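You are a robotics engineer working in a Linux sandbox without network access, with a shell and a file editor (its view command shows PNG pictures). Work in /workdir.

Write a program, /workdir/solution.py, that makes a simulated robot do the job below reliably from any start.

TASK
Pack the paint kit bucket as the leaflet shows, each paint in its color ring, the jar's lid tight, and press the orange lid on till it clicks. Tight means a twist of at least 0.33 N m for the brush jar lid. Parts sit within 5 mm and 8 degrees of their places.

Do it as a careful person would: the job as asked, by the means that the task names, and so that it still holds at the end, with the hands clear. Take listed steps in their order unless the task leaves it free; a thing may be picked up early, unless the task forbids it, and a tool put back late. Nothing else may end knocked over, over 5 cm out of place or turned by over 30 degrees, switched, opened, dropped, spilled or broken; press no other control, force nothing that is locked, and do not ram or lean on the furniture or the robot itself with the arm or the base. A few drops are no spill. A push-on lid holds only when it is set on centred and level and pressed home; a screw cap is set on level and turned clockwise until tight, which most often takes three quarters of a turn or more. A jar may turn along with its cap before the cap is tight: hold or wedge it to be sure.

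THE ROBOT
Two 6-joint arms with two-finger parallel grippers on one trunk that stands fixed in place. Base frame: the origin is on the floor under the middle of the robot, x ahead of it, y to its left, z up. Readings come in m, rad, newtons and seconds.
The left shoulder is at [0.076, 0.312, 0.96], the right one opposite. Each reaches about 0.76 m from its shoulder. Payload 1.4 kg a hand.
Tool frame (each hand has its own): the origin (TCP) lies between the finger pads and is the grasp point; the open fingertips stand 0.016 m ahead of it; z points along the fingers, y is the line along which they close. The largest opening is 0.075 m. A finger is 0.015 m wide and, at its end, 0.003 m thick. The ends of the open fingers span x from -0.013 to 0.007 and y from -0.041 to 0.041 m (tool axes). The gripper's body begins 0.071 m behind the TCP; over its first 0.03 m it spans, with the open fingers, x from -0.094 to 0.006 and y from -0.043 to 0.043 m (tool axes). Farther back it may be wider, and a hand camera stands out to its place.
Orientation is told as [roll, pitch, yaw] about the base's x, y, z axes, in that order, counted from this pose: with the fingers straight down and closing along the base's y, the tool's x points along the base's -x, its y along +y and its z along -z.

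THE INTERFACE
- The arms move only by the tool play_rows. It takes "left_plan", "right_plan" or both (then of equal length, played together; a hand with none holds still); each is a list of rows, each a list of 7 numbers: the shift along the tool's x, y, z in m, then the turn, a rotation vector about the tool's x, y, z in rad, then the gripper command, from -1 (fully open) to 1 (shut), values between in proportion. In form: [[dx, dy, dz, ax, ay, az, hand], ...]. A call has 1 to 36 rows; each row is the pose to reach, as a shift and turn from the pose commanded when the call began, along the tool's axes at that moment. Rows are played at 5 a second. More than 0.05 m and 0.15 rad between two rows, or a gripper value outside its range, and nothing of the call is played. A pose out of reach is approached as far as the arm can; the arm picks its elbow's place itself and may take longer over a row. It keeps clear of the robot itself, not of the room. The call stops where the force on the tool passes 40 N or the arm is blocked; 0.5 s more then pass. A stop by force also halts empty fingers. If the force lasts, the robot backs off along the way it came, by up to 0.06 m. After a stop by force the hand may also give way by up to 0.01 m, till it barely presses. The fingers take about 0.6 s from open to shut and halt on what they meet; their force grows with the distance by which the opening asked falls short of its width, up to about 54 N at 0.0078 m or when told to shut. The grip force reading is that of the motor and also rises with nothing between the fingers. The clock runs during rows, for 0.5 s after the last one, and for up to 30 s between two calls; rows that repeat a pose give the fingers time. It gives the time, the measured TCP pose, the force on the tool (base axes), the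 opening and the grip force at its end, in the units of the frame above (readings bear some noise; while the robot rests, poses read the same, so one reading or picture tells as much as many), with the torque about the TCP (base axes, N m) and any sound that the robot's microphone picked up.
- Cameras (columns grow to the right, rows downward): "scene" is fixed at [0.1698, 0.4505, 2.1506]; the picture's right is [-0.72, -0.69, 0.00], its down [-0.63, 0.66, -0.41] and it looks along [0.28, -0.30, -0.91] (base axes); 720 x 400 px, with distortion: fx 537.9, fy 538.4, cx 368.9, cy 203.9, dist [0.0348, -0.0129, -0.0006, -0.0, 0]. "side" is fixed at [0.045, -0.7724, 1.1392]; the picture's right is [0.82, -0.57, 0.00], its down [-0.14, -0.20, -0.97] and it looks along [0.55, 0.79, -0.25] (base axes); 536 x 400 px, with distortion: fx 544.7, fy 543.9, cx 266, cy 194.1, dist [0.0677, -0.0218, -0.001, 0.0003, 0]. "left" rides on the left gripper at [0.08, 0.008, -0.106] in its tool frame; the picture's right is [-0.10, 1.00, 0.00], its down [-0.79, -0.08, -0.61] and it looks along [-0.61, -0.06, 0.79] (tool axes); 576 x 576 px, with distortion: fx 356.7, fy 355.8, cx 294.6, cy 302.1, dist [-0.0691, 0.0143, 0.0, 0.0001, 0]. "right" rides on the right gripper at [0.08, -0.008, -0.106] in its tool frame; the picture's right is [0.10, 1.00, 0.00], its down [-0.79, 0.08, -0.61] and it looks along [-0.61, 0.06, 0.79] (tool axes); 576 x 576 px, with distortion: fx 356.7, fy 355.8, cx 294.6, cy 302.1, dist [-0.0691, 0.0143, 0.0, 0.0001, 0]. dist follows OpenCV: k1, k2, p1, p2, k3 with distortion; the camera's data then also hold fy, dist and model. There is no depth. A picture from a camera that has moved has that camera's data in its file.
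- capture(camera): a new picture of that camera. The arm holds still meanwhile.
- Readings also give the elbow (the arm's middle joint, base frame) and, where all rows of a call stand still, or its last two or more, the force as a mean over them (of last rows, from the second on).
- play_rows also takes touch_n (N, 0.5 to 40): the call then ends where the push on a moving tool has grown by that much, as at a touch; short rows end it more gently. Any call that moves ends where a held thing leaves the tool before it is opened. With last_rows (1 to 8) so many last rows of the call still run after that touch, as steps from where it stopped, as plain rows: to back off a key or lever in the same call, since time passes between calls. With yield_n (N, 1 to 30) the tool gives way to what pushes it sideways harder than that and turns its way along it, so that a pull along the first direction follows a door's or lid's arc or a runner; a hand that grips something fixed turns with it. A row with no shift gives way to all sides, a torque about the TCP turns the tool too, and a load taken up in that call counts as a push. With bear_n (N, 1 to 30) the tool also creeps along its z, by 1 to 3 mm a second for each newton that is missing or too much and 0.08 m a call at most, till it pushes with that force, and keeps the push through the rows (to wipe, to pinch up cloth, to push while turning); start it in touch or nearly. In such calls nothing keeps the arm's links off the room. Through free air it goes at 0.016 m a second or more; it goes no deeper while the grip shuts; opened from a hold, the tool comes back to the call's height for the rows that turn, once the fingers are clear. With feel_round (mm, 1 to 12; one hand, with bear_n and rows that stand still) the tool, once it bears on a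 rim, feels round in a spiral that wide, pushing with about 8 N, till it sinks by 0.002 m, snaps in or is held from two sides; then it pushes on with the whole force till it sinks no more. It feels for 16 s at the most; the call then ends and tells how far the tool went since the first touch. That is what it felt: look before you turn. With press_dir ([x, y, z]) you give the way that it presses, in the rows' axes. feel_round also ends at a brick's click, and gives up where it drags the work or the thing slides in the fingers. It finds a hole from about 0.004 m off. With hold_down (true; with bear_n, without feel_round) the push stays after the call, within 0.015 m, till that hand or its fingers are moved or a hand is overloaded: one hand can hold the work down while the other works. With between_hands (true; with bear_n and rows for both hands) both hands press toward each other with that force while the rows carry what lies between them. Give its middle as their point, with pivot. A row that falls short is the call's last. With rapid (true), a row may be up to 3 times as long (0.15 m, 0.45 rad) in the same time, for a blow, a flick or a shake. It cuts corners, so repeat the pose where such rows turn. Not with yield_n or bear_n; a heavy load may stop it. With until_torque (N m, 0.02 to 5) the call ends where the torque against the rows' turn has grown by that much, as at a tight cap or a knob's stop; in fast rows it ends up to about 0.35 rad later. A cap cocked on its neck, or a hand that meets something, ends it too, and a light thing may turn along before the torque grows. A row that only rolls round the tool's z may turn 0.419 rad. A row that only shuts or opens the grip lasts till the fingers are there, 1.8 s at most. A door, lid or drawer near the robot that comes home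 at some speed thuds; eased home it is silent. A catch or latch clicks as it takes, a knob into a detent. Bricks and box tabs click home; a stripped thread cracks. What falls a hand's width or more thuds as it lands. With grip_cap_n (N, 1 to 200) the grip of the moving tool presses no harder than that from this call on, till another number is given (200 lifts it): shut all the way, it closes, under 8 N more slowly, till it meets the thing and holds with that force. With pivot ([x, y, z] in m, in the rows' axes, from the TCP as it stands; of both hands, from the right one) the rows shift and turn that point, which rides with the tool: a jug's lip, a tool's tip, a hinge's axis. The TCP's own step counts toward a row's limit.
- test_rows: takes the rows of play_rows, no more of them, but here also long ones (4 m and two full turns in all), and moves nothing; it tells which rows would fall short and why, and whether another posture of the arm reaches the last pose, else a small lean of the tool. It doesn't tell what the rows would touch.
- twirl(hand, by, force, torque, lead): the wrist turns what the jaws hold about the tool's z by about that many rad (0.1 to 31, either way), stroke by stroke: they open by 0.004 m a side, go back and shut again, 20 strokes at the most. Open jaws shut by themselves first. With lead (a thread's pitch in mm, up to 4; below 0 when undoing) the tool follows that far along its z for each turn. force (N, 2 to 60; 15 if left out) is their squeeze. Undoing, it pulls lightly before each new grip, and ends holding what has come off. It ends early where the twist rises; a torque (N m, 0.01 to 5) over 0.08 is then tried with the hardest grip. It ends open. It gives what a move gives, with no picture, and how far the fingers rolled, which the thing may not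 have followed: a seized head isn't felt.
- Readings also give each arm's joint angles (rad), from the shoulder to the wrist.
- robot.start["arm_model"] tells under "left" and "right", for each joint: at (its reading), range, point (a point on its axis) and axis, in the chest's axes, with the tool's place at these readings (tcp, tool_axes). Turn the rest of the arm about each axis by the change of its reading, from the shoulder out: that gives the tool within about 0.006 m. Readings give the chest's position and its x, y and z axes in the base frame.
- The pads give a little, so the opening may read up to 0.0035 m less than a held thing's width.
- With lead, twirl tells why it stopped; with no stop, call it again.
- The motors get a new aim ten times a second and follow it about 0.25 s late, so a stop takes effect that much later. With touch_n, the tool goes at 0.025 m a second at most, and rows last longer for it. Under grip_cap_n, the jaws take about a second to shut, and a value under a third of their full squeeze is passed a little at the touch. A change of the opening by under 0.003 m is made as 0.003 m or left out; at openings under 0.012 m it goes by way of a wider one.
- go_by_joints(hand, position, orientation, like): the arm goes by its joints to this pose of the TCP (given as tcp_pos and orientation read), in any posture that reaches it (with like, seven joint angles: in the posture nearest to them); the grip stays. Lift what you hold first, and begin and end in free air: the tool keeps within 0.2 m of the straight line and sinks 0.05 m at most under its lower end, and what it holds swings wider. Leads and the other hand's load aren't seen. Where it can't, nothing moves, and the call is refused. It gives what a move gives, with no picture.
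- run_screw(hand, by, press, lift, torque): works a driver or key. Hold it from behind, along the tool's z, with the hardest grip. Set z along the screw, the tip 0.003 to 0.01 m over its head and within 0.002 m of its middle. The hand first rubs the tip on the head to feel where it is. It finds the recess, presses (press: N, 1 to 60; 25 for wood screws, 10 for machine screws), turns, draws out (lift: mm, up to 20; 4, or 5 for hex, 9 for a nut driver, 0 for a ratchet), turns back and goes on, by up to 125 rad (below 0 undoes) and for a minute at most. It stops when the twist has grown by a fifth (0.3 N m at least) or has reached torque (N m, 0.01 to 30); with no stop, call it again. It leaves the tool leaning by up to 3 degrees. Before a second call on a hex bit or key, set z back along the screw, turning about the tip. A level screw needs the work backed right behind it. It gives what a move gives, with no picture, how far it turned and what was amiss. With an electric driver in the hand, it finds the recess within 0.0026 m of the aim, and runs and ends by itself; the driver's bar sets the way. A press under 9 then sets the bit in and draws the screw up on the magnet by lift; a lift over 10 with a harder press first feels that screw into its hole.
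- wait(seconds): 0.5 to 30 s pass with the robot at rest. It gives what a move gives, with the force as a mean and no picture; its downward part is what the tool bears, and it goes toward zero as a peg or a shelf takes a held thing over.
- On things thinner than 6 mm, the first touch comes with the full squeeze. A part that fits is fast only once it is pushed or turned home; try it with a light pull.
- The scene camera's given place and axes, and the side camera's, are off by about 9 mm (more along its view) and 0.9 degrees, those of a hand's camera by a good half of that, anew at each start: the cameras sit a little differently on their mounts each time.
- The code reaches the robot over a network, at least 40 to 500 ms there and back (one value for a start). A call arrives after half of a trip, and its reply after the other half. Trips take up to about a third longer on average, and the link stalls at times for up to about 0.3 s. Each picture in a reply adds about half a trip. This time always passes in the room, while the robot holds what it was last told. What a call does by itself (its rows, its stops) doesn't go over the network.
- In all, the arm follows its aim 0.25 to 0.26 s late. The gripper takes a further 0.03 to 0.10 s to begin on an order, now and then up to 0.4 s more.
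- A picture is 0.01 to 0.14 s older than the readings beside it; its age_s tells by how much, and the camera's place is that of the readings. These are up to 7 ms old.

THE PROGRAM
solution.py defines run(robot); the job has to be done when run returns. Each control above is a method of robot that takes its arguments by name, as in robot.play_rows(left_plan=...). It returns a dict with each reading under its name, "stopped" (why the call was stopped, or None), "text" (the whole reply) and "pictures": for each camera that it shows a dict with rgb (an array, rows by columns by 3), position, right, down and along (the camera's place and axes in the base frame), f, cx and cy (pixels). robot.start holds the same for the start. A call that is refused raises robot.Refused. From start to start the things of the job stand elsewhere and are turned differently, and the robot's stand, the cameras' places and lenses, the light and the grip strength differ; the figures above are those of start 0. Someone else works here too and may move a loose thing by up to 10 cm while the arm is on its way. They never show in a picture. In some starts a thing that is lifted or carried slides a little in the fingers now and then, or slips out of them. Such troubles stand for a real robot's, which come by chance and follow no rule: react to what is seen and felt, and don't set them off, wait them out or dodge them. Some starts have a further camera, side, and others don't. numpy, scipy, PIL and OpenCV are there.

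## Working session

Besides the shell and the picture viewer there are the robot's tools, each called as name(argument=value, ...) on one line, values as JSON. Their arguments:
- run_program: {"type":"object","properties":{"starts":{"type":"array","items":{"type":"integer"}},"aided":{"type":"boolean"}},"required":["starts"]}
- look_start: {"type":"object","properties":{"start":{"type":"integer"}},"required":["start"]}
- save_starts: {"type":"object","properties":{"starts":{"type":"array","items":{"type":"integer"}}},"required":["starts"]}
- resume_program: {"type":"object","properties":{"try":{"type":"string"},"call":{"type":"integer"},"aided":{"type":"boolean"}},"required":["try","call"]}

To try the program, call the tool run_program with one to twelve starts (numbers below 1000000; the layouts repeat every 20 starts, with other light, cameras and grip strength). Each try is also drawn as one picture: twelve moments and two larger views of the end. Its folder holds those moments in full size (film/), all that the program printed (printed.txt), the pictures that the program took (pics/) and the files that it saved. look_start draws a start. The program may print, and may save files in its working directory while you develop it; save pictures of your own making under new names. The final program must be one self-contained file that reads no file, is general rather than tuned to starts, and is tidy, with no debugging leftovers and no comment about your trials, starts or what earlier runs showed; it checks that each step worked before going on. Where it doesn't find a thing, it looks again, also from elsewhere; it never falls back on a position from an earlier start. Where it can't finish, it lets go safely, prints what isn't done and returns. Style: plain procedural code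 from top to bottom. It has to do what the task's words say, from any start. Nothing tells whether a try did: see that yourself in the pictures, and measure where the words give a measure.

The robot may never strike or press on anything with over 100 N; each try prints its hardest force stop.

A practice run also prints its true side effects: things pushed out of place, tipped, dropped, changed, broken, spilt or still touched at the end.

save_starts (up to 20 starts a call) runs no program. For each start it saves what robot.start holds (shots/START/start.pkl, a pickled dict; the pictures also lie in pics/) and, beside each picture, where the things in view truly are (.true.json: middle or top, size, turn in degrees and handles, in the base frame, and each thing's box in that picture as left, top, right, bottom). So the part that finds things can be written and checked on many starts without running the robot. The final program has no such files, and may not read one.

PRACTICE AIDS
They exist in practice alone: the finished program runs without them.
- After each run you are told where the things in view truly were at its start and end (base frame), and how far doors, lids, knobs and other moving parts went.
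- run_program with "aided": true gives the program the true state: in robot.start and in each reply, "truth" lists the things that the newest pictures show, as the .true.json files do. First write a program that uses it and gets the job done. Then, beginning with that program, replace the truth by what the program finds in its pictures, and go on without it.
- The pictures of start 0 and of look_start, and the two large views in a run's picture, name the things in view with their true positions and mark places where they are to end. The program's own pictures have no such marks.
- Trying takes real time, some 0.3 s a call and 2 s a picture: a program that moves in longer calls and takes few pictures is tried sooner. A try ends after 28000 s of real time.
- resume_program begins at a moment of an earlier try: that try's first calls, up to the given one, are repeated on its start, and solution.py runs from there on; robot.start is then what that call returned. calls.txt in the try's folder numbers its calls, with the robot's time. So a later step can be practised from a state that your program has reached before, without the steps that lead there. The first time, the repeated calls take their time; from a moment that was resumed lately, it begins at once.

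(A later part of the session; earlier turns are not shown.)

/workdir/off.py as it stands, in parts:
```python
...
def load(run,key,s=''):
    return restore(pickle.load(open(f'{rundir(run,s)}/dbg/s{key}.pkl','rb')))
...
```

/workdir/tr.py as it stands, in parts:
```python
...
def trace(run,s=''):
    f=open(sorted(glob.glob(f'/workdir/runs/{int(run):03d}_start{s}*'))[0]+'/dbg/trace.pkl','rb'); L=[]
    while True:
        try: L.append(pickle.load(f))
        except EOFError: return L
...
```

```bash
cd /workdir; cat src/h_carry.py src/i_lids.py
```

```text
# ---------------------------------------------------------------- taking and setting down

IN_HAND = np.array([1.5, 0.3, 1.5, 8, 25, 8])
POISED = 7 * MM
PECKS = np.array([(0, 0, 0), (0, 0, 0), (-2.5, 0, 0), (0, 2.5, 0), (2.5, 0, 0), (0, -2.5, 0),
                  (-3, 3, 0), (3, 3, 0), (3, -3, 0), (-3, -3, 0)]) * MM


def lifted(w, arm, T, heights, pace=0.5):
    """Takes the tool straight through the pose T raised by each height."""
    path = [q for q in column(w, arm, T, heights, arm.q) if q is not None]
    return bool(path) and travel(w, arm, path, pace)


def let_go(w, arm, parent, spread):
    """Opens the fingers a little; what they held now rides on the parent."""
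    name, arm.holds = arm.holds, None
    ease(w, arm)
    if name:
        put(w, name, parent, w.things[name].T, spread)
    set_fingers(w, arm, arm.width + 0.007)


def approach(w, name, plan):
    """Brings the open fingers round a thing, by a look from above it and one from close by. Returns whether they are there."""
    arm, thing = plan.arm, w.things[name]
    start = thing.T
    grasp = inv(start) @ plan.tool
    others = known(w, ["mat", *family(w, name)])
    space = min(clearance(arm, plan.tool, plan.opening, others), 8 * MM)
    make_way(w, arm)
    arm.grip = 1 - plan.opening / 0.0375
    if not go_over(w, arm, raised(plan.tool, 0.05)):
        return False
    if not shows(observe(w, arm), family(w, name)):
        thing.doubted = True
        return False
    if norm(thing.T[:3, 3] - start[:3, 3]) > 0.015 or clearance(arm, thing.T @ grasp, plan.opening, others) < space - 2 * MM:
        return False
    home_in(w, arm, raised(thing.T @ grasp, 0.035), within=2.5 * MM)
    lifted(w, arm, thing.T @ grasp, [0.015, 0])
    for _ in range(3):
        if not shows(observe(w, arm), family(w, name), 0.3) or norm(thing.T[:3, 3] - start[:3, 3]) > 0.02:
            lifted(w, arm, arm.T, [0.025, 0.05])
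            thing.doubted = True
            return False
        if norm(miss_of(arm, thing.T @ grasp, PAD)[:3]) < 2 * MM:
            break
        if norm(home_in(w, arm, thing.T @ grasp, PAD, 1.2 * MM)[:3]) < 1.5 * MM:
            break
    return True


def clasp(w, plan):
    """Shuts the fingers. Unless they stop at the planned width, they open again and withdraw."""
    set_fingers(w, plan.arm, 0)
    if max(plan.width - 0.008, MM) < plan.arm.opening < plan.width + 0.003:
        plan.arm.width, plan.arm.shut = plan.width, plan.arm.opening
        return True
    set_fingers(w, plan.arm, plan.opening)
    lifted(w, plan.arm, plan.arm.T, [0.025, 0.05])
    return False


def take(w, name, plan):
    """Grips a thing. Returns whether the fingers hold it."""
    arm, thing = plan.arm, w.things[name]
    grasp = inv(thing.T) @ plan.tool
    if not approach(w, name, plan):
        return False
    held = inv(arm.T) @ thing.T
    if not clasp(w, plan):
        loosen(w, thing.slot, 0.005 * ON_MAT)
        return False
    put(w, name, arm.name, arm.T @ clamped(held, grasp), IN_HAND)
    arm.holds = name
    return True


def clamped(held, grasp):
    """A thing's pose in the tool frame once the pads have centred it and squared it up."""
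    pinched = apply(grasp, PAD)
    across = held[:3, :3] @ grasp[:3, 1]
    R = turn(np.cross(across, Y)) @ held[:3, :3]
    return frame(apply(held, pinched) * [1, 0, 1] - R @ pinched, R)


def still_held(arm):
    return arm.opening > max(arm.shut - 0.003, MM)


def goal_of(w, arm, seat, height):
    """The tool's pose that brings the held thing to a height over its seat."""
    return raised(seat_pose(w, seat), height) @ inv(w.things[arm.holds].T) @ arm.T


def short_of(w, arm, seat, height):
    return miss_of(arm, goal_of(w, arm, seat, height), tip_point(w, arm))


def all_clear(w, arm, seat):
    """Looks, and tells whether the thing is still held and all round its seat is as it was."""
    observe(w, arm)
    spot = seat_pose(w, seat)[:3, 3]
    return still_held(arm) and not any(t.doubted and norm(t.T[:3, 3] - spot) < 0.3 for t in known(w))


def line_up(w, arm, seat, height, within):
    """Brings the held thing to a height over its seat, by sight. Returns whether all was clear."""
    for _ in range(4):
        if not all_clear(w, arm, seat):
            return False
        if norm(short_of(w, arm, seat, height) * [1, 1, 0.2, 0.03, 0.03, 0.03]) < within:
            break
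        home_in(w, arm, goal_of(w, arm, seat, height), tip_point(w, arm), 0.8 * within)
    return True


def height_over(w, arm, seat):
    return -short_of(w, arm, seat, 0)[2]


def lower(w, arm, seat):
    """Lowers the held thing straight down, feeling first whether it goes into its seat. Returns whether it did."""
    probe = max(seat.entry - 0.014, seat.drop - 3 * MM)
    lifted(w, arm, arm.T, [probe - height_over(w, arm, seat)], 0.15)
    if seat.entry:
        look(w, arm.name)
        if height_over(w, arm, seat) > seat.entry - min(0.007, 0.55 * seat.entry):
            return False
    for _ in range(2):
        left = height_over(w, arm, seat) - seat.drop
        if left > 2 * MM:
            lifted(w, arm, arm.T, -between(0, min(left + MM, 0.06), 1 + int(left / 0.02)), 0.3)
    return height_over(w, arm, seat) < seat.drop + 0.012


def peck(w, arm, seat):
    """Tries the held thing on its seat, then round it, learning from each touch. Returns whether it went in."""
    for aside in PECKS:
        aim = seat_on(seat.parent, frame(aside) @ seat.local)
        if not line_up(w, arm, aim, seat.entry + POISED, 1.2 * MM if seat.entry else 3.5 * MM):
            break
        if lower(w, arm, seat):
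            return True
        ease(w, arm)
        if abs(height_over(w, arm, seat) - seat.entry) < 5 * MM:
            touches(w, arm.holds, seat.parent, seat.local[2, 3] + seat.entry)
        lifted(w, arm, arm.T, [seat.entry + POISED - height_over(w, arm, seat)])
    return False


def bring_in(w, arm, seat):
    """Takes the held thing into a seat without letting go. Returns the seat as it was used, or None if it failed."""
    thing = w.things[arm.holds]
    things = known(w, family(w, thing.name))
    merit, turned, drop = leaving(w, arm, thing.name, seat, things, (inv(thing.T) @ arm.T)[None], np.array([arm.width]))
    seat = seat_on(seat.parent, seat.local @ turned[0], seat.entry, drop[0])
    shaft = apply(raised(seat_pose(w, seat), np.arange(0, 0.14, 0.02)), thing.skin[::4])
    near = [apply(t.T, t.skin)[:, 2].max() for t in things if room([t], shaft).min() < 0.02]
    over, poised = max(near, default=0) - seat_pose(w, seat)[2, 3] + 0.025, seat.entry + POISED
    make_way(w, arm)
    if merit[0] < -4 * MM or not go_over(w, arm, goal_of(w, arm, seat, over)) or not all_clear(w, arm, seat):
        return None
    home_in(w, arm, goal_of(w, arm, seat, over - 0.008), tip_point(w, arm), 2.5 * MM)
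    lifted(w, arm, goal_of(w, arm, seat, 0), np.linspace(over - 0.008, poised, 2 + int((over - poised) / 0.03))[1:])
    if peck(w, arm, seat):
        return seat
    ease(w, arm)
    lifted(w, arm, arm.T, np.linspace(0, over - poised, 4)[1:])
    return None


def set_down(w, arm, seat):
    """Puts the held thing in a seat and lets go. Returns whether it is seen to stand there."""
    thing, seat = w.things[arm.holds], bring_in(w, arm, seat)
    if seat is None:
        return False
    rest = seat_pose(w, seat) if seat.parent else frame(thing.T[:3, 3] * [1, 1, 0]) @ spin(Z, yaw_of(thing.T))
    let_go(w, arm, seat.parent, ON_MAT)
    put(w, thing.name, seat.parent, rest, 2 * leeway(Record(parent=seat.parent)))
    lifted(w, arm, arm.T, [0.02, 0.045])
    return shows(observe(w, arm), family(w, thing.name))


def free_spots(w, name, things, hand):
    """Poses on the mat with room for a thing, the roomiest and handiest first."""
    mat, skin = w.things["mat"], w.things[name].skin
    grid = np.mgrid[mat.low[0]:mat.high[0]:0.006, mat.low[1]:mat.high[1]:0.012, 0:1].reshape(3, -1).T
    turns = spin(Z, np.array([0, -np.pi / 2, np.pi / 2] if name.startswith("brush") else [0.0]))
    T = (frame(apply(mat.T, grid) * [1, 1, 0])[:, None] @ turns).reshape(-1, 4, 4)
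    far = norm(T[:, :2, 3] - w.arms[hand].points[0, :2])
    T, far = T[far < 0.56], far[far < 0.56]
    P = apply(T, skin[::1 + len(skin) // 40])
    space = room([t for t in things if t.name != "mat"], P).min(1)
    inner = apply(inv(mat.T), 0.7 * P + 0.3 * T[:, None, :3, 3])
    good = (space > 7 * MM) & vacant(w, name, T[:, :3, 3]) & (np.abs(inner[..., :2]) < mat.high[:2]).all((1, 2))
    spots = []
    for spot in T[good][np.argsort((np.maximum(far, 0.4) - 8 * np.minimum(space, 0.025))[good])]:
        if all(norm(spot[:3, 3] - other[:3, 3]) > 0.05 or norm(spot[:3, 0] - other[:3, 0]) > 1 for other in spots):
            spots.append(spot)
    return spots


def stopover(w, name, seat, now, then):
    """A free spot that a thing can be brought to among the things now, and later be taken from to its seat."""
    holds = holds_now(w, name, now)
    best, best_merit = None, 0
    for hand in HANDS:
        for spot in free_spots(w, name, now + then, hand)[:6]:
            first = plan_carry(w, name, holds, seat_on(None, spot), now)
            onward = plan_carry(w, name, holds_on(w, name, spot, then), seat, then) if first or best_merit < 1 else None
            merit = onward and (first.merit + onward.merit if first else 0.1 * onward.merit)
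            if merit and merit > best_merit:
                best, best_merit = seat_on(None, spot), merit
    if best is None:
        raise RuntimeError(f"no way was found to bring the {name} to its place")
    return best


def seated(w, name, seat):
    """Whether a thing is known to sit in a seat."""
    thing = w.things[name]
    off = gap(alike(name, seat_pose(w, seat)), thing.T) * [1, 1, 1, 1, 1, name in TURNS]
    return thing.parent == seat.parent and not thing.doubted and norm(off[0, :3]) < 4.5 * MM and norm(off[:, 3:]).min() < 6.5 * DEG


def carry(w, name, choose_seat):
    """Brings a thing to the seat that choose_seat gives, by way of a free spot where no hand can do it in one go."""
    for _ in range(8):
        settle_doubts(w)
        things, goal = known(w, family(w, name)), choose_seat(w, name)
        if seated(w, name, goal):
            return
        holds = holds_now(w, name, things)
        seat, plan = goal, plan_carry(w, name, holds, goal, things)
        if not plan:
            seat = stopover(w, name, goal, things, things)
            plan = plan_carry(w, name, holds, seat, things)
        if not plan:
            break
        if (plan.arm.holds or take(w, name, plan)) and set_down(w, plan.arm, seat) and seat is goal:
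            return
    raise RuntimeError(f"the {name} could not be brought to its place")
# ---------------------------------------------------------------- the jar's lid

TIGHT = 0.55
MEETING = frame((0.44, -0.01, 0.235)) @ spin(Z, 45 * DEG) @ spin(-Y, 35 * DEG)


def swing(w, arm, T, axis, start, end, push=0.0, pace=0.6):
    """Takes the tool through the pose T, turned about the z axis of a frame from one angle to another."""
    poses = axis @ spin(Z, between(start, end, 1 + int(abs(end - start) / 0.15))) @ inv(axis) @ T
    return travel(w, arm, [arm.q, *reach(w, arm, poses, arm.q)[0]], pace, push=push)


def stroke_start(w):
    """The tool's pose on the jar's lid from which it has room for one stroke between the bucket's walls."""
    return pointing(apply(w.things["cap"].T, [0, 0, 0.0135]), yaw_of(w.things["bucket"].T) + 62 * DEG, -12 * DEG) @ frame(-PAD)


def screw_down(w):
    """Turns the lid down in short strokes, pressing so that the jar stays. Returns whether the fingers still hold it."""
    arm, cap, stroke = w.arms["right"], w.things["cap"], 26 * DEG
    plan = Record(arm=arm, tool=stroke_start(w), width=0.045, opening=0.051)
    if not approach(w, "cap", plan) or not clasp(w, plan):
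        return False
    for _ in range(11):
        tool, axis = stroke_start(w), frame(cap.T[:3, 3])
        swing(w, arm, tool, axis, 0, -stroke, push=13)
        ease(w, arm)
        set_fingers(w, arm, plan.opening)
        swing(w, arm, tool, axis, -stroke, -4 * DEG)
        loosen(w, w.things["bucket"].slot, 1.5 * MM * ON_MAT)
        look(w, arm.name)
        home_in(w, arm, stroke_start(w), PAD, 1.5 * MM)
        if not clasp(w, plan):
            return False
    put(w, "cap", "jar", w.things["jar"].T @ frame(0.064 * Z), ON_MAT * 0.3)
    return True


def twist_of(w, arm, axis):
    """The torque with which the hand turns clockwise about the z axis of a frame, as the motors tell it."""
    return np.array(w.reply[arm.name + "_torque"]) @ axis[:3, 2]


def twist_tight(w, arm, jar, free):
    """Turns the lid of the held jar, gripping anew as needed, till the torque is there. Returns whether it is."""
    for _ in range(10):
        start = arm.T
        for _ in range(14):
            swing(w, arm, arm.T, jar.T, 0, -3 * DEG, pace=0.3)
            if twist_of(w, arm, jar.T) - free > TIGHT:
                print(f"the jar's lid is tight: {twist_of(w, arm, jar.T) - free:.2f} N m")
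                return True
        ease(w, arm)
        set_fingers(w, arm, 0.056)
        swing(w, arm, start, jar.T, -35 * DEG, 0)
        set_fingers(w, arm, 0)
        if not still_held(arm):
            break
    return False


def tighten(w):
    """Lifts the jar by its lid to the other hand, which holds it for the last twist. Returns whether the lid is tight."""
    right, left, jar = w.arms["right"], w.arms["left"], w.things["jar"]
    put(w, "jar", "right", jar.T, IN_HAND)
    right.holds, grasp = "jar", inv(jar.T) @ right.T
    lifted(w, right, right.T, between(0, 0.15, 6))
    turned = spin(Z, 15 * DEG + yaw_of(grasp @ DOWN))
    travel(w, right, reach(w, right, MEETING @ inv(turned) @ grasp, right.q)[0], 0.6)
    hold = turned @ pointing([0, 0, 0.024], -110 * DEG, 100 * DEG) @ frame(-PAD)
    left.grip = -1.0
    tight = False
    if go_over(w, left, jar.T @ hold @ frame(-0.08 * Z)) and shows(look(w, "left"), ["jar"]):
        hold = jar.T @ hold
        home_in(w, left, hold @ frame(-0.06 * Z), within=2 * MM)
        travel(w, left, reach(w, left, hold @ frame(np.outer([-0.03, 0], Z)), left.q)[0], 0.5)
        swing(w, right, right.T, jar.T, 0, -5 * DEG, pace=0.3)
        free = twist_of(w, right, jar.T)
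        set_fingers(w, left, 0)
        tight = abs(left.opening - 0.041) < 0.004 and twist_tight(w, right, jar, free)
        ease(w, right)
        set_fingers(w, left, 0.075)
        travel(w, left, reach(w, left, hold @ frame(np.outer([-0.03, -0.09], Z)), left.q)[0], 0.7)
        loosen(w, jar.slot, IN_HAND * MM)
    else:
        put(w, "cap", "right", w.things["cap"].T, IN_HAND)
        put(w, "jar", "caddy", seat_pose(w, SEATS["jar"]), IN_HAND)
        right.holds = "cap"
    park(w, left)
    return tight


def close_jar(w):
    for _ in range(4):
        carry(w, "cap", seat_for)
        tight = screw_down(w) and tighten(w)
        carry(w, "jar", seat_for)
        if tight:
            return
    raise RuntimeError("the jar's lid is not tight")


# ---------------------------------------------------------------- the bucket's lid

def draw_near(w):
    """Hooks two open fingers behind the lid's handle and draws it over the mat toward the robot."""
    lid = w.things["lid"]
    arm = w.arms["left" if lid.T[1, 3] > 0 else "right"]
    leans = np.arange(25, 65, 3) * DEG
    hooks = np.array([pointing([0.014 + 0.02 * np.tan(a), 0, 0.022], 0, a) @ frame([-7 * MM, 0, -14 * MM]) for a in leans])
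    fine = np.min([reach(w, arm, raised(lid.T @ hooks, dz))[1] for dz in (0, 0.05)], 0) > 0.08
    hook = hooks[fine.argmax()]
    make_way(w, arm)
    arm.grip = 1 - 0.06 / 0.0375
    start = lid.T
    if not go_over(w, arm, raised(lid.T @ hook, 0.05)) or not shows(observe(w, arm), ["lid"]):
        lid.doubted = True
    if lid.doubted or norm(lid.T[:3, 3] - start[:3, 3]) > 0.015:
        return
    home_in(w, arm, raised(lid.T @ hook, 0.035), within=2 * MM)
    lifted(w, arm, lid.T @ hook, [0.015, 0])
    home_in(w, arm, lid.T @ hook, within=1.5 * MM)
    goal = frame([0.485, np.sign(lid.T[1, 3]) * 0.28, 0])
    way = nudged(lid.T, between(np.zeros(6), gap(lid.T, goal @ frame(-0.008 * X)), 10))
    travel(w, arm, reach(w, arm, way @ hook, arm.q)[0], 0.3)
    lifted(w, arm, frame(0.006 * X) @ arm.T, [0, 0.025, 0.05])
    put(w, "lid", None, goal, 8 * ON_MAT * [1, 1, 1, 1, 1, 0.4])
    observe(w, arm)


def close_bucket(w):
    for _ in range(4):
        settle_doubts(w)
        things = known(w, ["lid"])
        plan = plan_carry(w, "lid", holds_now(w, "lid", things), SEATS["lid"], things)
        if not plan:
            draw_near(w)
        elif take(w, "lid", plan):
            arm = plan.arm
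            seat = bring_in(w, arm, SEATS["lid"])
            say("seat", seat is not None); tr2(w)
            for push in (8, 14, 20, 26, 32):
                travel(w, arm, [arm.q], push=push); say(push, short_of(w, arm, SEATS["lid"], 0) * 1e3, ft(w, arm)); tr2(w)
            let_go(w, arm, "bucket", IN_HAND)
            lifted(w, arm, arm.T, [0.02, 0.045]); observe(w, arm); tr2(w)
            park(w, arm)
            return
```

```bash
cd /workdir; cat src/j_job.py src/z_dev.py; cat sm; cat pk.py
```

```text
# ---------------------------------------------------------------- the job

def seat_mm(parent, position, entry, drop=0, hands=HANDS):
    return seat_on(parent, frame(np.multiply(position, MM)), entry * MM, drop * MM, hands)


SEATS = {"caddy": seat_mm("bucket", (0, 0, 4), 94, 8),
         "jar": seat_mm("caddy", (*HOLES["jar"][:2], 4), 24, 12),
         "cap": seat_mm("jar", (0, 0, 66), 10, hands=["right"]),
         **{name: seat_mm("caddy", (*HOLES[name][:2], 4), 24, 12) for name in ("varnish", *PAINTS)},
         "tray": seat_mm("bucket", (0, 0, 98.5), 37),
         "brush 1": seat_mm("tray", (46, 0, 3), 9), "brush 2": seat_mm("tray", (-46, 0, 3), 9),
         "dauber 1": seat_mm("tray", (0, 66, 3), 9), "dauber 2": seat_mm("tray", (0, -66, 3), 9),
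         "lid": seat_mm("bucket", (0, 0, 124), 11.5)}
WORK_PLACE = frame((0.455, -0.03, 0))


def end_pose(name):
    return end_pose(SEATS[name].parent) @ SEATS[name].local if name in SEATS else WORK_PLACE


def staged(w, name):
    """The other things as they will stand when this one's turn comes."""
    before = ["bucket", *list(SEATS)[:list(SEATS).index(name)]]
    return [posed(w, other, end_pose(other)) for other in before] + known(w, [*before, name])


def end_seat(name):
    return seat_on(None, end_pose(name), SEATS[name].entry, SEATS[name].drop, SEATS[name].hands)


def waiting_spot(w, name):
    return stopover(w, name, end_seat(name), known(w, [name]), staged(w, name))


def clear_for_bucket(w, name):
    """Sets a small thing aside if it is in the bucket's way, or could not be packed from where it is."""
    thing, then = w.things[name], staged(w, name)
    in_the_way = room(then[:1], apply(thing.T, thing.skin)).min() < 0.015
    if in_the_way or not plan_carry(w, name, holds_now(w, name, then), end_seat(name), then):
        carry(w, name, waiting_spot)


def seat_for(w, name):
    return SEATS.get(name, seat_on(None, WORK_PLACE))


def pack(w, name):
    if name == "lid":
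        close_bucket(w)
    elif name == "cap":
        close_jar(w)
    else:
        carry(w, name, seat_for)


def steps(w):
    small = sorted((name for name in SEATS if name not in LARGE), key=lambda n: (n in HOLES, -w.things[n].high[1]))
    return [(clear_for_bucket, name) for name in small] + [(pack, name) for name in ("bucket", *SEATS)]


def run(robot):
    w = new_world(robot)
    survey(w)
    for action, name in steps(w):
        action(w, name)
import pickle, time, os, sys, traceback, copy
np.set_printoptions(precision=1, suppress=True, linewidth=200)
import ctypes
    for f in ("scipy_openblas_set_num_threads64_", "scipy_openblas_set_num_threads", "openblas_set_num_threads"):
        getattr(ctypes.CDLL(l), f, lambda n: 0)(1)
cv2.setNumThreads(1)
RESUME = None; STOP = 99; VERB = 1; AFTER = None
D = Record(calls=0, pics=0, truth=None, t0=time.time(), clock=0)
TRUE = {"caddy": "paint caddy", "varnish": "varnish bottle", "jar": "brush jar", "tray": "brush tray", "cap": "brush jar lid", "lid": "paint kit lid", "brush": "short foam brush", "dauber": "sponge dauber"}
class Spy:
    def __init__(s, r): s.r = r; s.start = r.start; s.Refused = r.Refused
    def __getattr__(s, k):
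        def f(**a):
            D.calls += 1; r = getattr(s.r, k)(**a); D.clock = r.get("time_s", D.clock); D.last = r
            if r.get("truth") and k == "capture": D.truth = r["truth"]
            extra = [l for l in r["text"].split("\n") if any(x in l.lower() for x in ("sound", "heard", "reach", "stopped", "short"))]
            if r["stopped"] or extra or VERB > 2: say("  !", k, {x: y for x, y in a.items() if "plan" not in x and x != "press_dir"}, (" | ".join(extra) or str(r["stopped"]))[:170])
            return r
        return f
def say(*a, loud=False):
    os.makedirs("dbg", exist_ok=True); print(f"[{D.calls}]", *a, file=open("dbg/log.txt", "a"))
    if loud: print(f"[{D.calls} {D.clock:.0f}s]", *a, flush=True)
def snapshot(w):
    return dict(x=w.x, P=w.P, level=w.level, arms=w.arms, cameras=w.cameras, calls=D.calls, pics=D.pics, extra={k: v for k, v in vars(w).items() if k not in ("robot", "x", "P", "level", "arms", "cameras", "things", "reply")},
                things={n: {k: v for k, v in vars(t).items() if k not in ("shape", "skin", "G", "low", "high")} for n, t in w.things.items()})
def restore(s, robot=None):
    w = Record(robot=robot, x=s["x"].copy(), P=s["P"].copy(), level=s["level"], arms=copy.deepcopy(s["arms"]), cameras=s["cameras"], things={}, reply=None, **s["extra"])
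    for n, shape in kit_shapes().items():
        skin = skin_of(shape); w.things[n] = Record(shape=shape, skin=skin, low=skin.min(0), high=skin.max(0), **{"doubted": False, **s["things"][n]})
    for a in w.arms.values(): a.strain = getattr(a, "strain", np.zeros(6))
    refresh(w, w.x); D.calls, D.pics = s["calls"], s["pics"]
    return w
def overlay(w, pic, k=1.0):
    T = known(w); E = visible_edges(pic, pic.C, T, T); uv = project(pic, pic.C, E.P)
    im = cv2.resize(np.clip(pic.image * (0.7 + 0.3 * pic.clear[..., None]) * 1.2, 0, 255).astype("u1"), None, fx=k, fy=k, interpolation=cv2.INTER_CUBIC)
    if len(uv):
        off, sure = find_edges(pic, uv, E.n, E.step, 2)
        for u, o, s in zip(uv, off, sure): cv2.circle(im, tuple(int(round(v)) for v in (u + .5) * k - .5), 1, (0, 255, 0) if s > .3 and abs(o) < 1.2 else (255, 0, 255), -1)
    return im
def true_of(w, name):
    if not D.truth or name in ("mat", "bucket"): return None
    t = w.things[name]; c = apply(inv(node_of(w, "base", w.x)[0]) @ t.T, (t.low + t.high) / 2)
    L = [e for e in (D.truth["things"] if isinstance(D.truth, dict) else D.truth) if e["name"] == TRUE.get(name.split()[0], "travel paint")]
    if not L: return None
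    e = min(L, key=lambda e: norm(e["centre"] - c)); return (c - e["centre"]) * 1e3, e
_take_picture, _look, _put, _travel, _home_in = take_picture, look, put, travel, home_in
def take_picture(w, camera):
    p = w.robot.capture(camera=camera)["pictures"][camera]; D.pics += 1
    os.makedirs("dbg", exist_ok=True); s = snapshot(w); s["P"] = s["P"].astype("f4"); s["truth"] = D.truth; s["camera"] = camera
    s["picture"] = {**p, "rgb": cv2.imencode(".png", p["rgb"])[1]}
    pickle.dump(s, open(f"dbg/p{D.pics:03d}.pkl", "wb"))
    return prepare(w, camera, p)
def look(w, camera):
    pic = _look(w, camera); S = pic.support; arm = w.arms.get(camera)
    cv2.imwrite(f"dbg/p{D.pics:03d}.jpg", overlay(w, pic)[..., ::-1], [1, 85])
    o = f"  look {D.pics} {camera[0]} all {np.average([v[0] for v in S.values()], weights=[v[1] for v in S.values()]) if S else 0:.2f}"
    o += " low:" + ",".join(f"{n}{v[0]:.1f}/{v[1]}" for n, v in S.items() if v[0] < 0.4 and v[1] > 15 and n != "mat")
    n = getattr(D, "focus", None)
    if n:
        o += f" | {n} {S.get(n, (0, 0))[0]:.2f}/{S.get(n, (0, 0))[1]}"; a = true_of(w, n); par = getattr(D, "parent", None); b = true_of(w, par) if par and w.things[n].parent else None
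        if a: o += f" err {a[0] - b[0]} rel" if b else f" err {a[0]}"; o += f" tilt {tilt_of(w.things[n].T) / DEG:.1f}/{a[1]['tilt']}"
    if VERB: say(o)
    return pic
def home_in(w, arm, T, *a, **k):
    m0 = miss_of(arm, T, a[0] if a else np.zeros(3)); c = D.calls; m = _home_in(w, arm, T, *a, **k)
    if VERB > 1: say("  home", m0 * 1e3, "->", m * 1e3, D.calls - c)
    return m
_play = play
def play(w, arm, aims, **o):
    a0, q0, T0 = arm.aim.copy(), arm.q.copy(), arm.T; r = _play(w, arm, aims, **o); os.makedirs("dbg", exist_ok=True)
    pickle.dump(dict(call=D.calls, hand=arm.name, a0=a0, q0=q0, T0=T0, aims=np.array(aims), q=arm.q, aim=arm.aim, side=arm.side, T=arm.T, holds=arm.holds, o=o,
                     reply={k: v for k, v in w.reply.items() if k not in ("pictures", "truth")}), open("dbg/trace.pkl", "ab"))
    return r
_set_fingers = set_fingers
def set_fingers(w, arm, opening):
    _set_fingers(w, arm, opening)
    if opening == 0: say(f"  shut {arm.opening * 1e3:.1f}")
def wrap_fn(name, before=None, show=lambda r: r):
    f = globals()[name]
    def g(w, *a, **k):
        if before: before(w, *a, **k)
        r = f(w, *a, **k); say(name, "->", show(r)); return r
    globals()[name] = g
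_lower = lower
def lower(w, arm, seat):
    m0 = short_of(w, arm, seat, 0)[:3]; f0 = w.reply[arm.name + "_ft_force"][2]; r = _lower(w, arm, seat)
    say("  lower", r, "from", -m0 * 1e3, "to", -short_of(w, arm, seat, 0)[:3] * 1e3, f"drop {seat.drop * 1e3:.0f} Fz {f0}->{w.reply[arm.name + '_ft_force'][2]}"); return r
def _b_take(w, name, plan):
    D.focus = name; g = plan.tool
    say(f"take {name} at {w.things[name].T[:3, 3] * 1e3} {plan.arm.name} merit {plan.merit:.1f} lean {np.arccos(min(1, -g[2, 2])) / DEG:.0f} bearing {yaw_of(plan.tool @ DOWN) / DEG:.0f}")
def _b_set(w, arm, seat, *a):
    D.parent = seat.parent; say(f"set {arm.holds} w {arm.opening * 1e3:.1f} on {seat.parent} {seat_pose(w, seat)[:3, 3] * 1e3}")
wrap_fn("take", _b_take); wrap_fn("set_down", _b_set); wrap_fn("hunt", lambda w, n: say("hunt", n)); wrap_fn("locate")
for _n in ("screw_down", "twist_tight", "tighten", "draw_near"): wrap_fn(_n)
def run(robot):
    spy = Spy(robot)
    if RESUME:
        w = restore(pickle.load(open(f"/workdir/runs/{RESUME[0]}/dbg/s{RESUME[1]}.pkl", "rb")), spy); first = RESUME[-1]
    else:
        w = new_world(spy); survey(w); first = 0
        say("survey", " ".join(f"{t.name}{t.T[:2, 3] * 1e3}" for t in known(w)), f"cpu {time.time() - D.t0:.0f}")
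    os.makedirs("dbg", exist_ok=True)
    try:
        for i, (action, name) in enumerate(steps(w)):
            if i < first: continue
            pickle.dump(snapshot(w), open(f"dbg/s{i}.pkl", "wb")); D.focus = None
            if i >= STOP: say("STOP", i); break
            say(f"== STEP {i} {action.__name__[:4]} {name} real {time.time() - D.t0:.0f}"); action(w, name)
        if AFTER: AFTER(w)
    except Exception:
        say(traceback.format_exc()[-700:]); print(traceback.format_exc()[-120:]); pickle.dump(snapshot(w), open("dbg/send.pkl", "wb"))
    say("END real", round(time.time() - D.t0), loud=True)
#!/bin/bash
# sm run [start]: compact summary of a log
for d in /workdir/runs/$(printf %03d $1)_start${2:-*}; do echo "#### $d"; python3 - $d/dbg/log.txt <<'P'
import sys,re
o=''
for l in open(sys.argv[1]):
    m=re.match(r'\[(\d+)\] +(.*)',l)
    if not m: continue
    c,t=m.groups()
    if t.startswith('== STEP'):
        p=t.split()
        if o.endswith('] '): o=o[:o.rfind('\n')]
        o+=f"\n{p[2]} {' '.join(p[4:-2])} [{c}] "
    elif t.startswith('take') and ' at ' in t: p=t.split(); o+=f"{p[-7][0].upper()}{p[-3]}/{p[-1]} "
    elif t=='take -> False': o+=f'TAKE-FAIL[{c}] '
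    elif t=='set_down -> False': o+=f'SET-FAIL[{c}] '
    elif t.startswith('lower'): o+='x' if 'False' in t else 'v '
    elif t.startswith('set ') and 'None' in t: o+='->('+' '.join(x.split('.')[0] for x in re.findall(r'-?[\d.]+',t[t.index('['):])[:2])+') '
    elif t.startswith('hunt') and '->' not in t: o+=t+' '
    elif t.startswith('feel'): o+='f'
    elif t.startswith(('screw_down','lift_jar','tighten','draw_near')): o+=t.replace(' -> ',':').replace(':True','').replace(':None','')+' '
    elif t.startswith('!'): o+='{'+t[2:90]+'} ' if 'feel_round' not in t else ''
    elif t.startswith(('END','NOTE')): o+=t+' '
    elif t.startswith(('Trace','~')) : o+='ERR '
print(o); L=open(sys.argv[1]).read().split('\n'); print(*[l for l in L if 'Error' in l][-1:])
P
done
import sys,re,glob,numpy as np
np.set_printoptions(precision=1,suppress=True)
V=lambda s:np.array([float(x) for x in s.split()])
for f in sorted(glob.glob(f'/workdir/runs/{int(sys.argv[1]):03d}_*/dbg/log.txt')):
    last=None; o={}
    for l in open(f):
        m=re.search(r'\| ([a-z]+)[ \d]* [\d.]+/\d+ err \[(.*?)\]',l)
        if m: last=m.group(1),V(m.group(2))
        m=re.search(r'lower (\w+) from \[(.*?)\] to \[(.*?)\]',l)
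        if m and last and (len(sys.argv)<3 or last[0] in sys.argv[2:]):
            a,b=V(m.group(2)),V(m.group(3)); t=b-last[1]
            o.setdefault(last[0],[]).append(f"{m.group(1)[0]} true{t} r{np.hypot(*t[:2]):.1f} err{last[1]} drift{(b-a)[:2]}".replace('  ',' '))
    print(f.split('/')[3])
    for k,v in o.items(): print(k,*v,sep='\n  ')
```

```bash
cd /workdir; grep -h "heard" runs/*/dbg/log.txt | sed 's/^\[[0-9]*\] *//' | sort | uniq -c | sort -rn | head -20; python - <<'E'
import pickle,glob
f=sorted(glob.glob('/workdir/runs/035_*/dbg/trace.pkl'))[0]
r=pickle.load(open(f,'rb')); print(r['reply']['text']); print(list(r['reply']))
E
tail -32 runs/028_start0/dbg/log.txt | cut -c1-220; df -h /workdir | tail -1; du -sh runs
```

```text
      1 ! play_rows {} heard: snap
time_s: 641.5
left_tcp_pos: [0.4115, -0.0849, 0.9171]
left_orientation: [-0.021, 0.256, 1.052]
left_ft_force: [-1.9, 1.2, -1.7]
left_torque: [-0.01, -0.04, 0.02]
left_opening: 0.0452
left_finger_force: 0.1
left_joint angles: [0.67, 1.021, 0.0, 0.62, 1.438, 1.319, 1.733]
left_elbow: [0.2521, 0.148, 1.0979]
right_tcp_pos: [0.2692, -0.4946, 1.0031]
right_orientation: [0.008, -0.068, -0.557]
right_ft_force: [0.7, -0.8, 0.0]
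right_torque: [-0.02, -0.05, 0.03]
right_opening: 0.0178
right_finger_force: 0.0
right_joint angles: [-0.735, 0.161, 0.0, 1.55, 1.365, 1.55, -0.176]
right_elbow: [0.1061, -0.342, 1.221]
left joints allow a turn about the tool's z of: [0.0, -0.175]
chest position: [0.0, 0.0, 0.9602]
chest axes: [[1.0, 0.0, 0.0], [0.0, 1.0, 0.0], [0.0, 0.0, 1.0]]
['stopped', 'text', 'time_s', 'left_tcp_pos', 'left_orientation', 'left_ft_force', 'left_torque', 'left_opening', 'left_finger_force', 'left_joint angles', 'left_elbow', 'right_tcp_pos', 'right_orientation', 'right_ft_force', 'right_torque', 'right_opening', 'right_finger_force', 'right_joint angles', 'right_elbow', "left joints allow a turn about the tool's z of", 'chest position', 'chest axes']
[1124] set_down -> True
[1124] == STEP 29 pack lid real 1374
[1128]   look 248 l all 0.78 low:
[1137]   look 249 l all 0.79 low:
[1137] draw_near -> None
[1137] take lid at [486.2 278.9  -0.4] left merit 5.3 lean 30 bearing -90
[1141]   look 250 l all 0.77 low: | lid 0.73/144 err [ 3.3 -0.8 -3.6] tilt 0.0/0
[1147]   look 251 l all 0.77 low: | lid 0.78/126 err [ 3.2 -1.2 -3.5] tilt 0.1/0
[1149]   shut 13.2
[1149] take -> True
[1153]   look 252 l all 0.87 low: | lid 0.87/97 err [-0.1 -1.7 -2.4] rel tilt 2.3/2
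[1159]   look 253 l all 0.92 low: | lid 0.90/98 err [-0.3 -2.5 -2.3] rel tilt 0.5/0
[1164]   look 254 l all 0.90 low: | lid 0.88/97 err [-0.  -2.8 -1.9] rel tilt 0.2/0
[1169]   look 255 l all 0.91 low: | lid 0.90/98 err [-0.6 -2.1 -2.1] rel tilt 0.3/0
[1174]   look 256 l all 0.91 low: | lid 0.89/97 err [-0.2 -2.6 -2.3] rel tilt 0.8/1
[1179]   lower True aside [0. 0.] from [ 2.  -0.1 16.8] to [-0.8 -2.5  1.3] drop 0 Fz -2.2->2.3
[1179] seat True
[1180]     [(array([473., -48., 895.]), -90.0, 0), (array([473., -48., 816.]), -90.0, 0)]
[1181] 8 [ 1.3  2.1  0.5  4.6 -2.7  4.5] F[-0.4  0.8  5.3] Mz 0.00 b-91 o13.2
[1182]     [(array([473., -48., 895.]), -90.0, 0), (array([473., -48., 816.]), -90.0, 0)]
[1183] 14 [ 1.5  0.7  2.8 -2.4 -0.9  4.2] F[ 4.8 -1.8 12.5] Mz 0.01 b-91 o13.2
[1184]     [(array([473., -48., 894.]), -90.0, 0), (array([473., -48., 816.]), -90.0, 0)]
[1185] 20 [ 2.  -0.1  3.9 -6.6 -3.5  3.3] F[ 1.1 -0.7 16.7] Mz 0.01 b-91 o13.2
[1186]     [(array([473., -47., 894.]), -90.0, 0), (array([473., -48., 816.]), -90.0, 0)]
[1187]   ! play_rows {} heard: snap
[1187] 26 [  3.4  -1.7   7.8 -13.8  -8.6   3.5] F[ 3.  -0.9 22.7] Mz -0.05 b-91 o13.2
[1188]     [(array([473., -48., 893.]), -90.0, 0), (array([473., -48., 816.]), -90.0, 0)]
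[1189] 32 [  4.1  -2.2   9.1 -17.8 -11.9   3.8] F[ 1.1 -0.7 27.3] Mz -0.01 b-91 o13.2
[1190]     [(array([473., -48., 893.]), -90.0, 0), (array([473., -48., 816.]), -90.0, 0)]
[1194]   look 257 l all 0.91 low: | lid 0.88/115 err [-0.1 -1.6 -3. ] rel tilt 0.2/0
[1195]     [(array([473., -48., 893.]), -90.0, 0), (array([473., -48., 816.]), -90.0, 0)]
[1197] END real 1504
/dev/vda        252G  3.2G   78G   4% /
1.7G	runs
```

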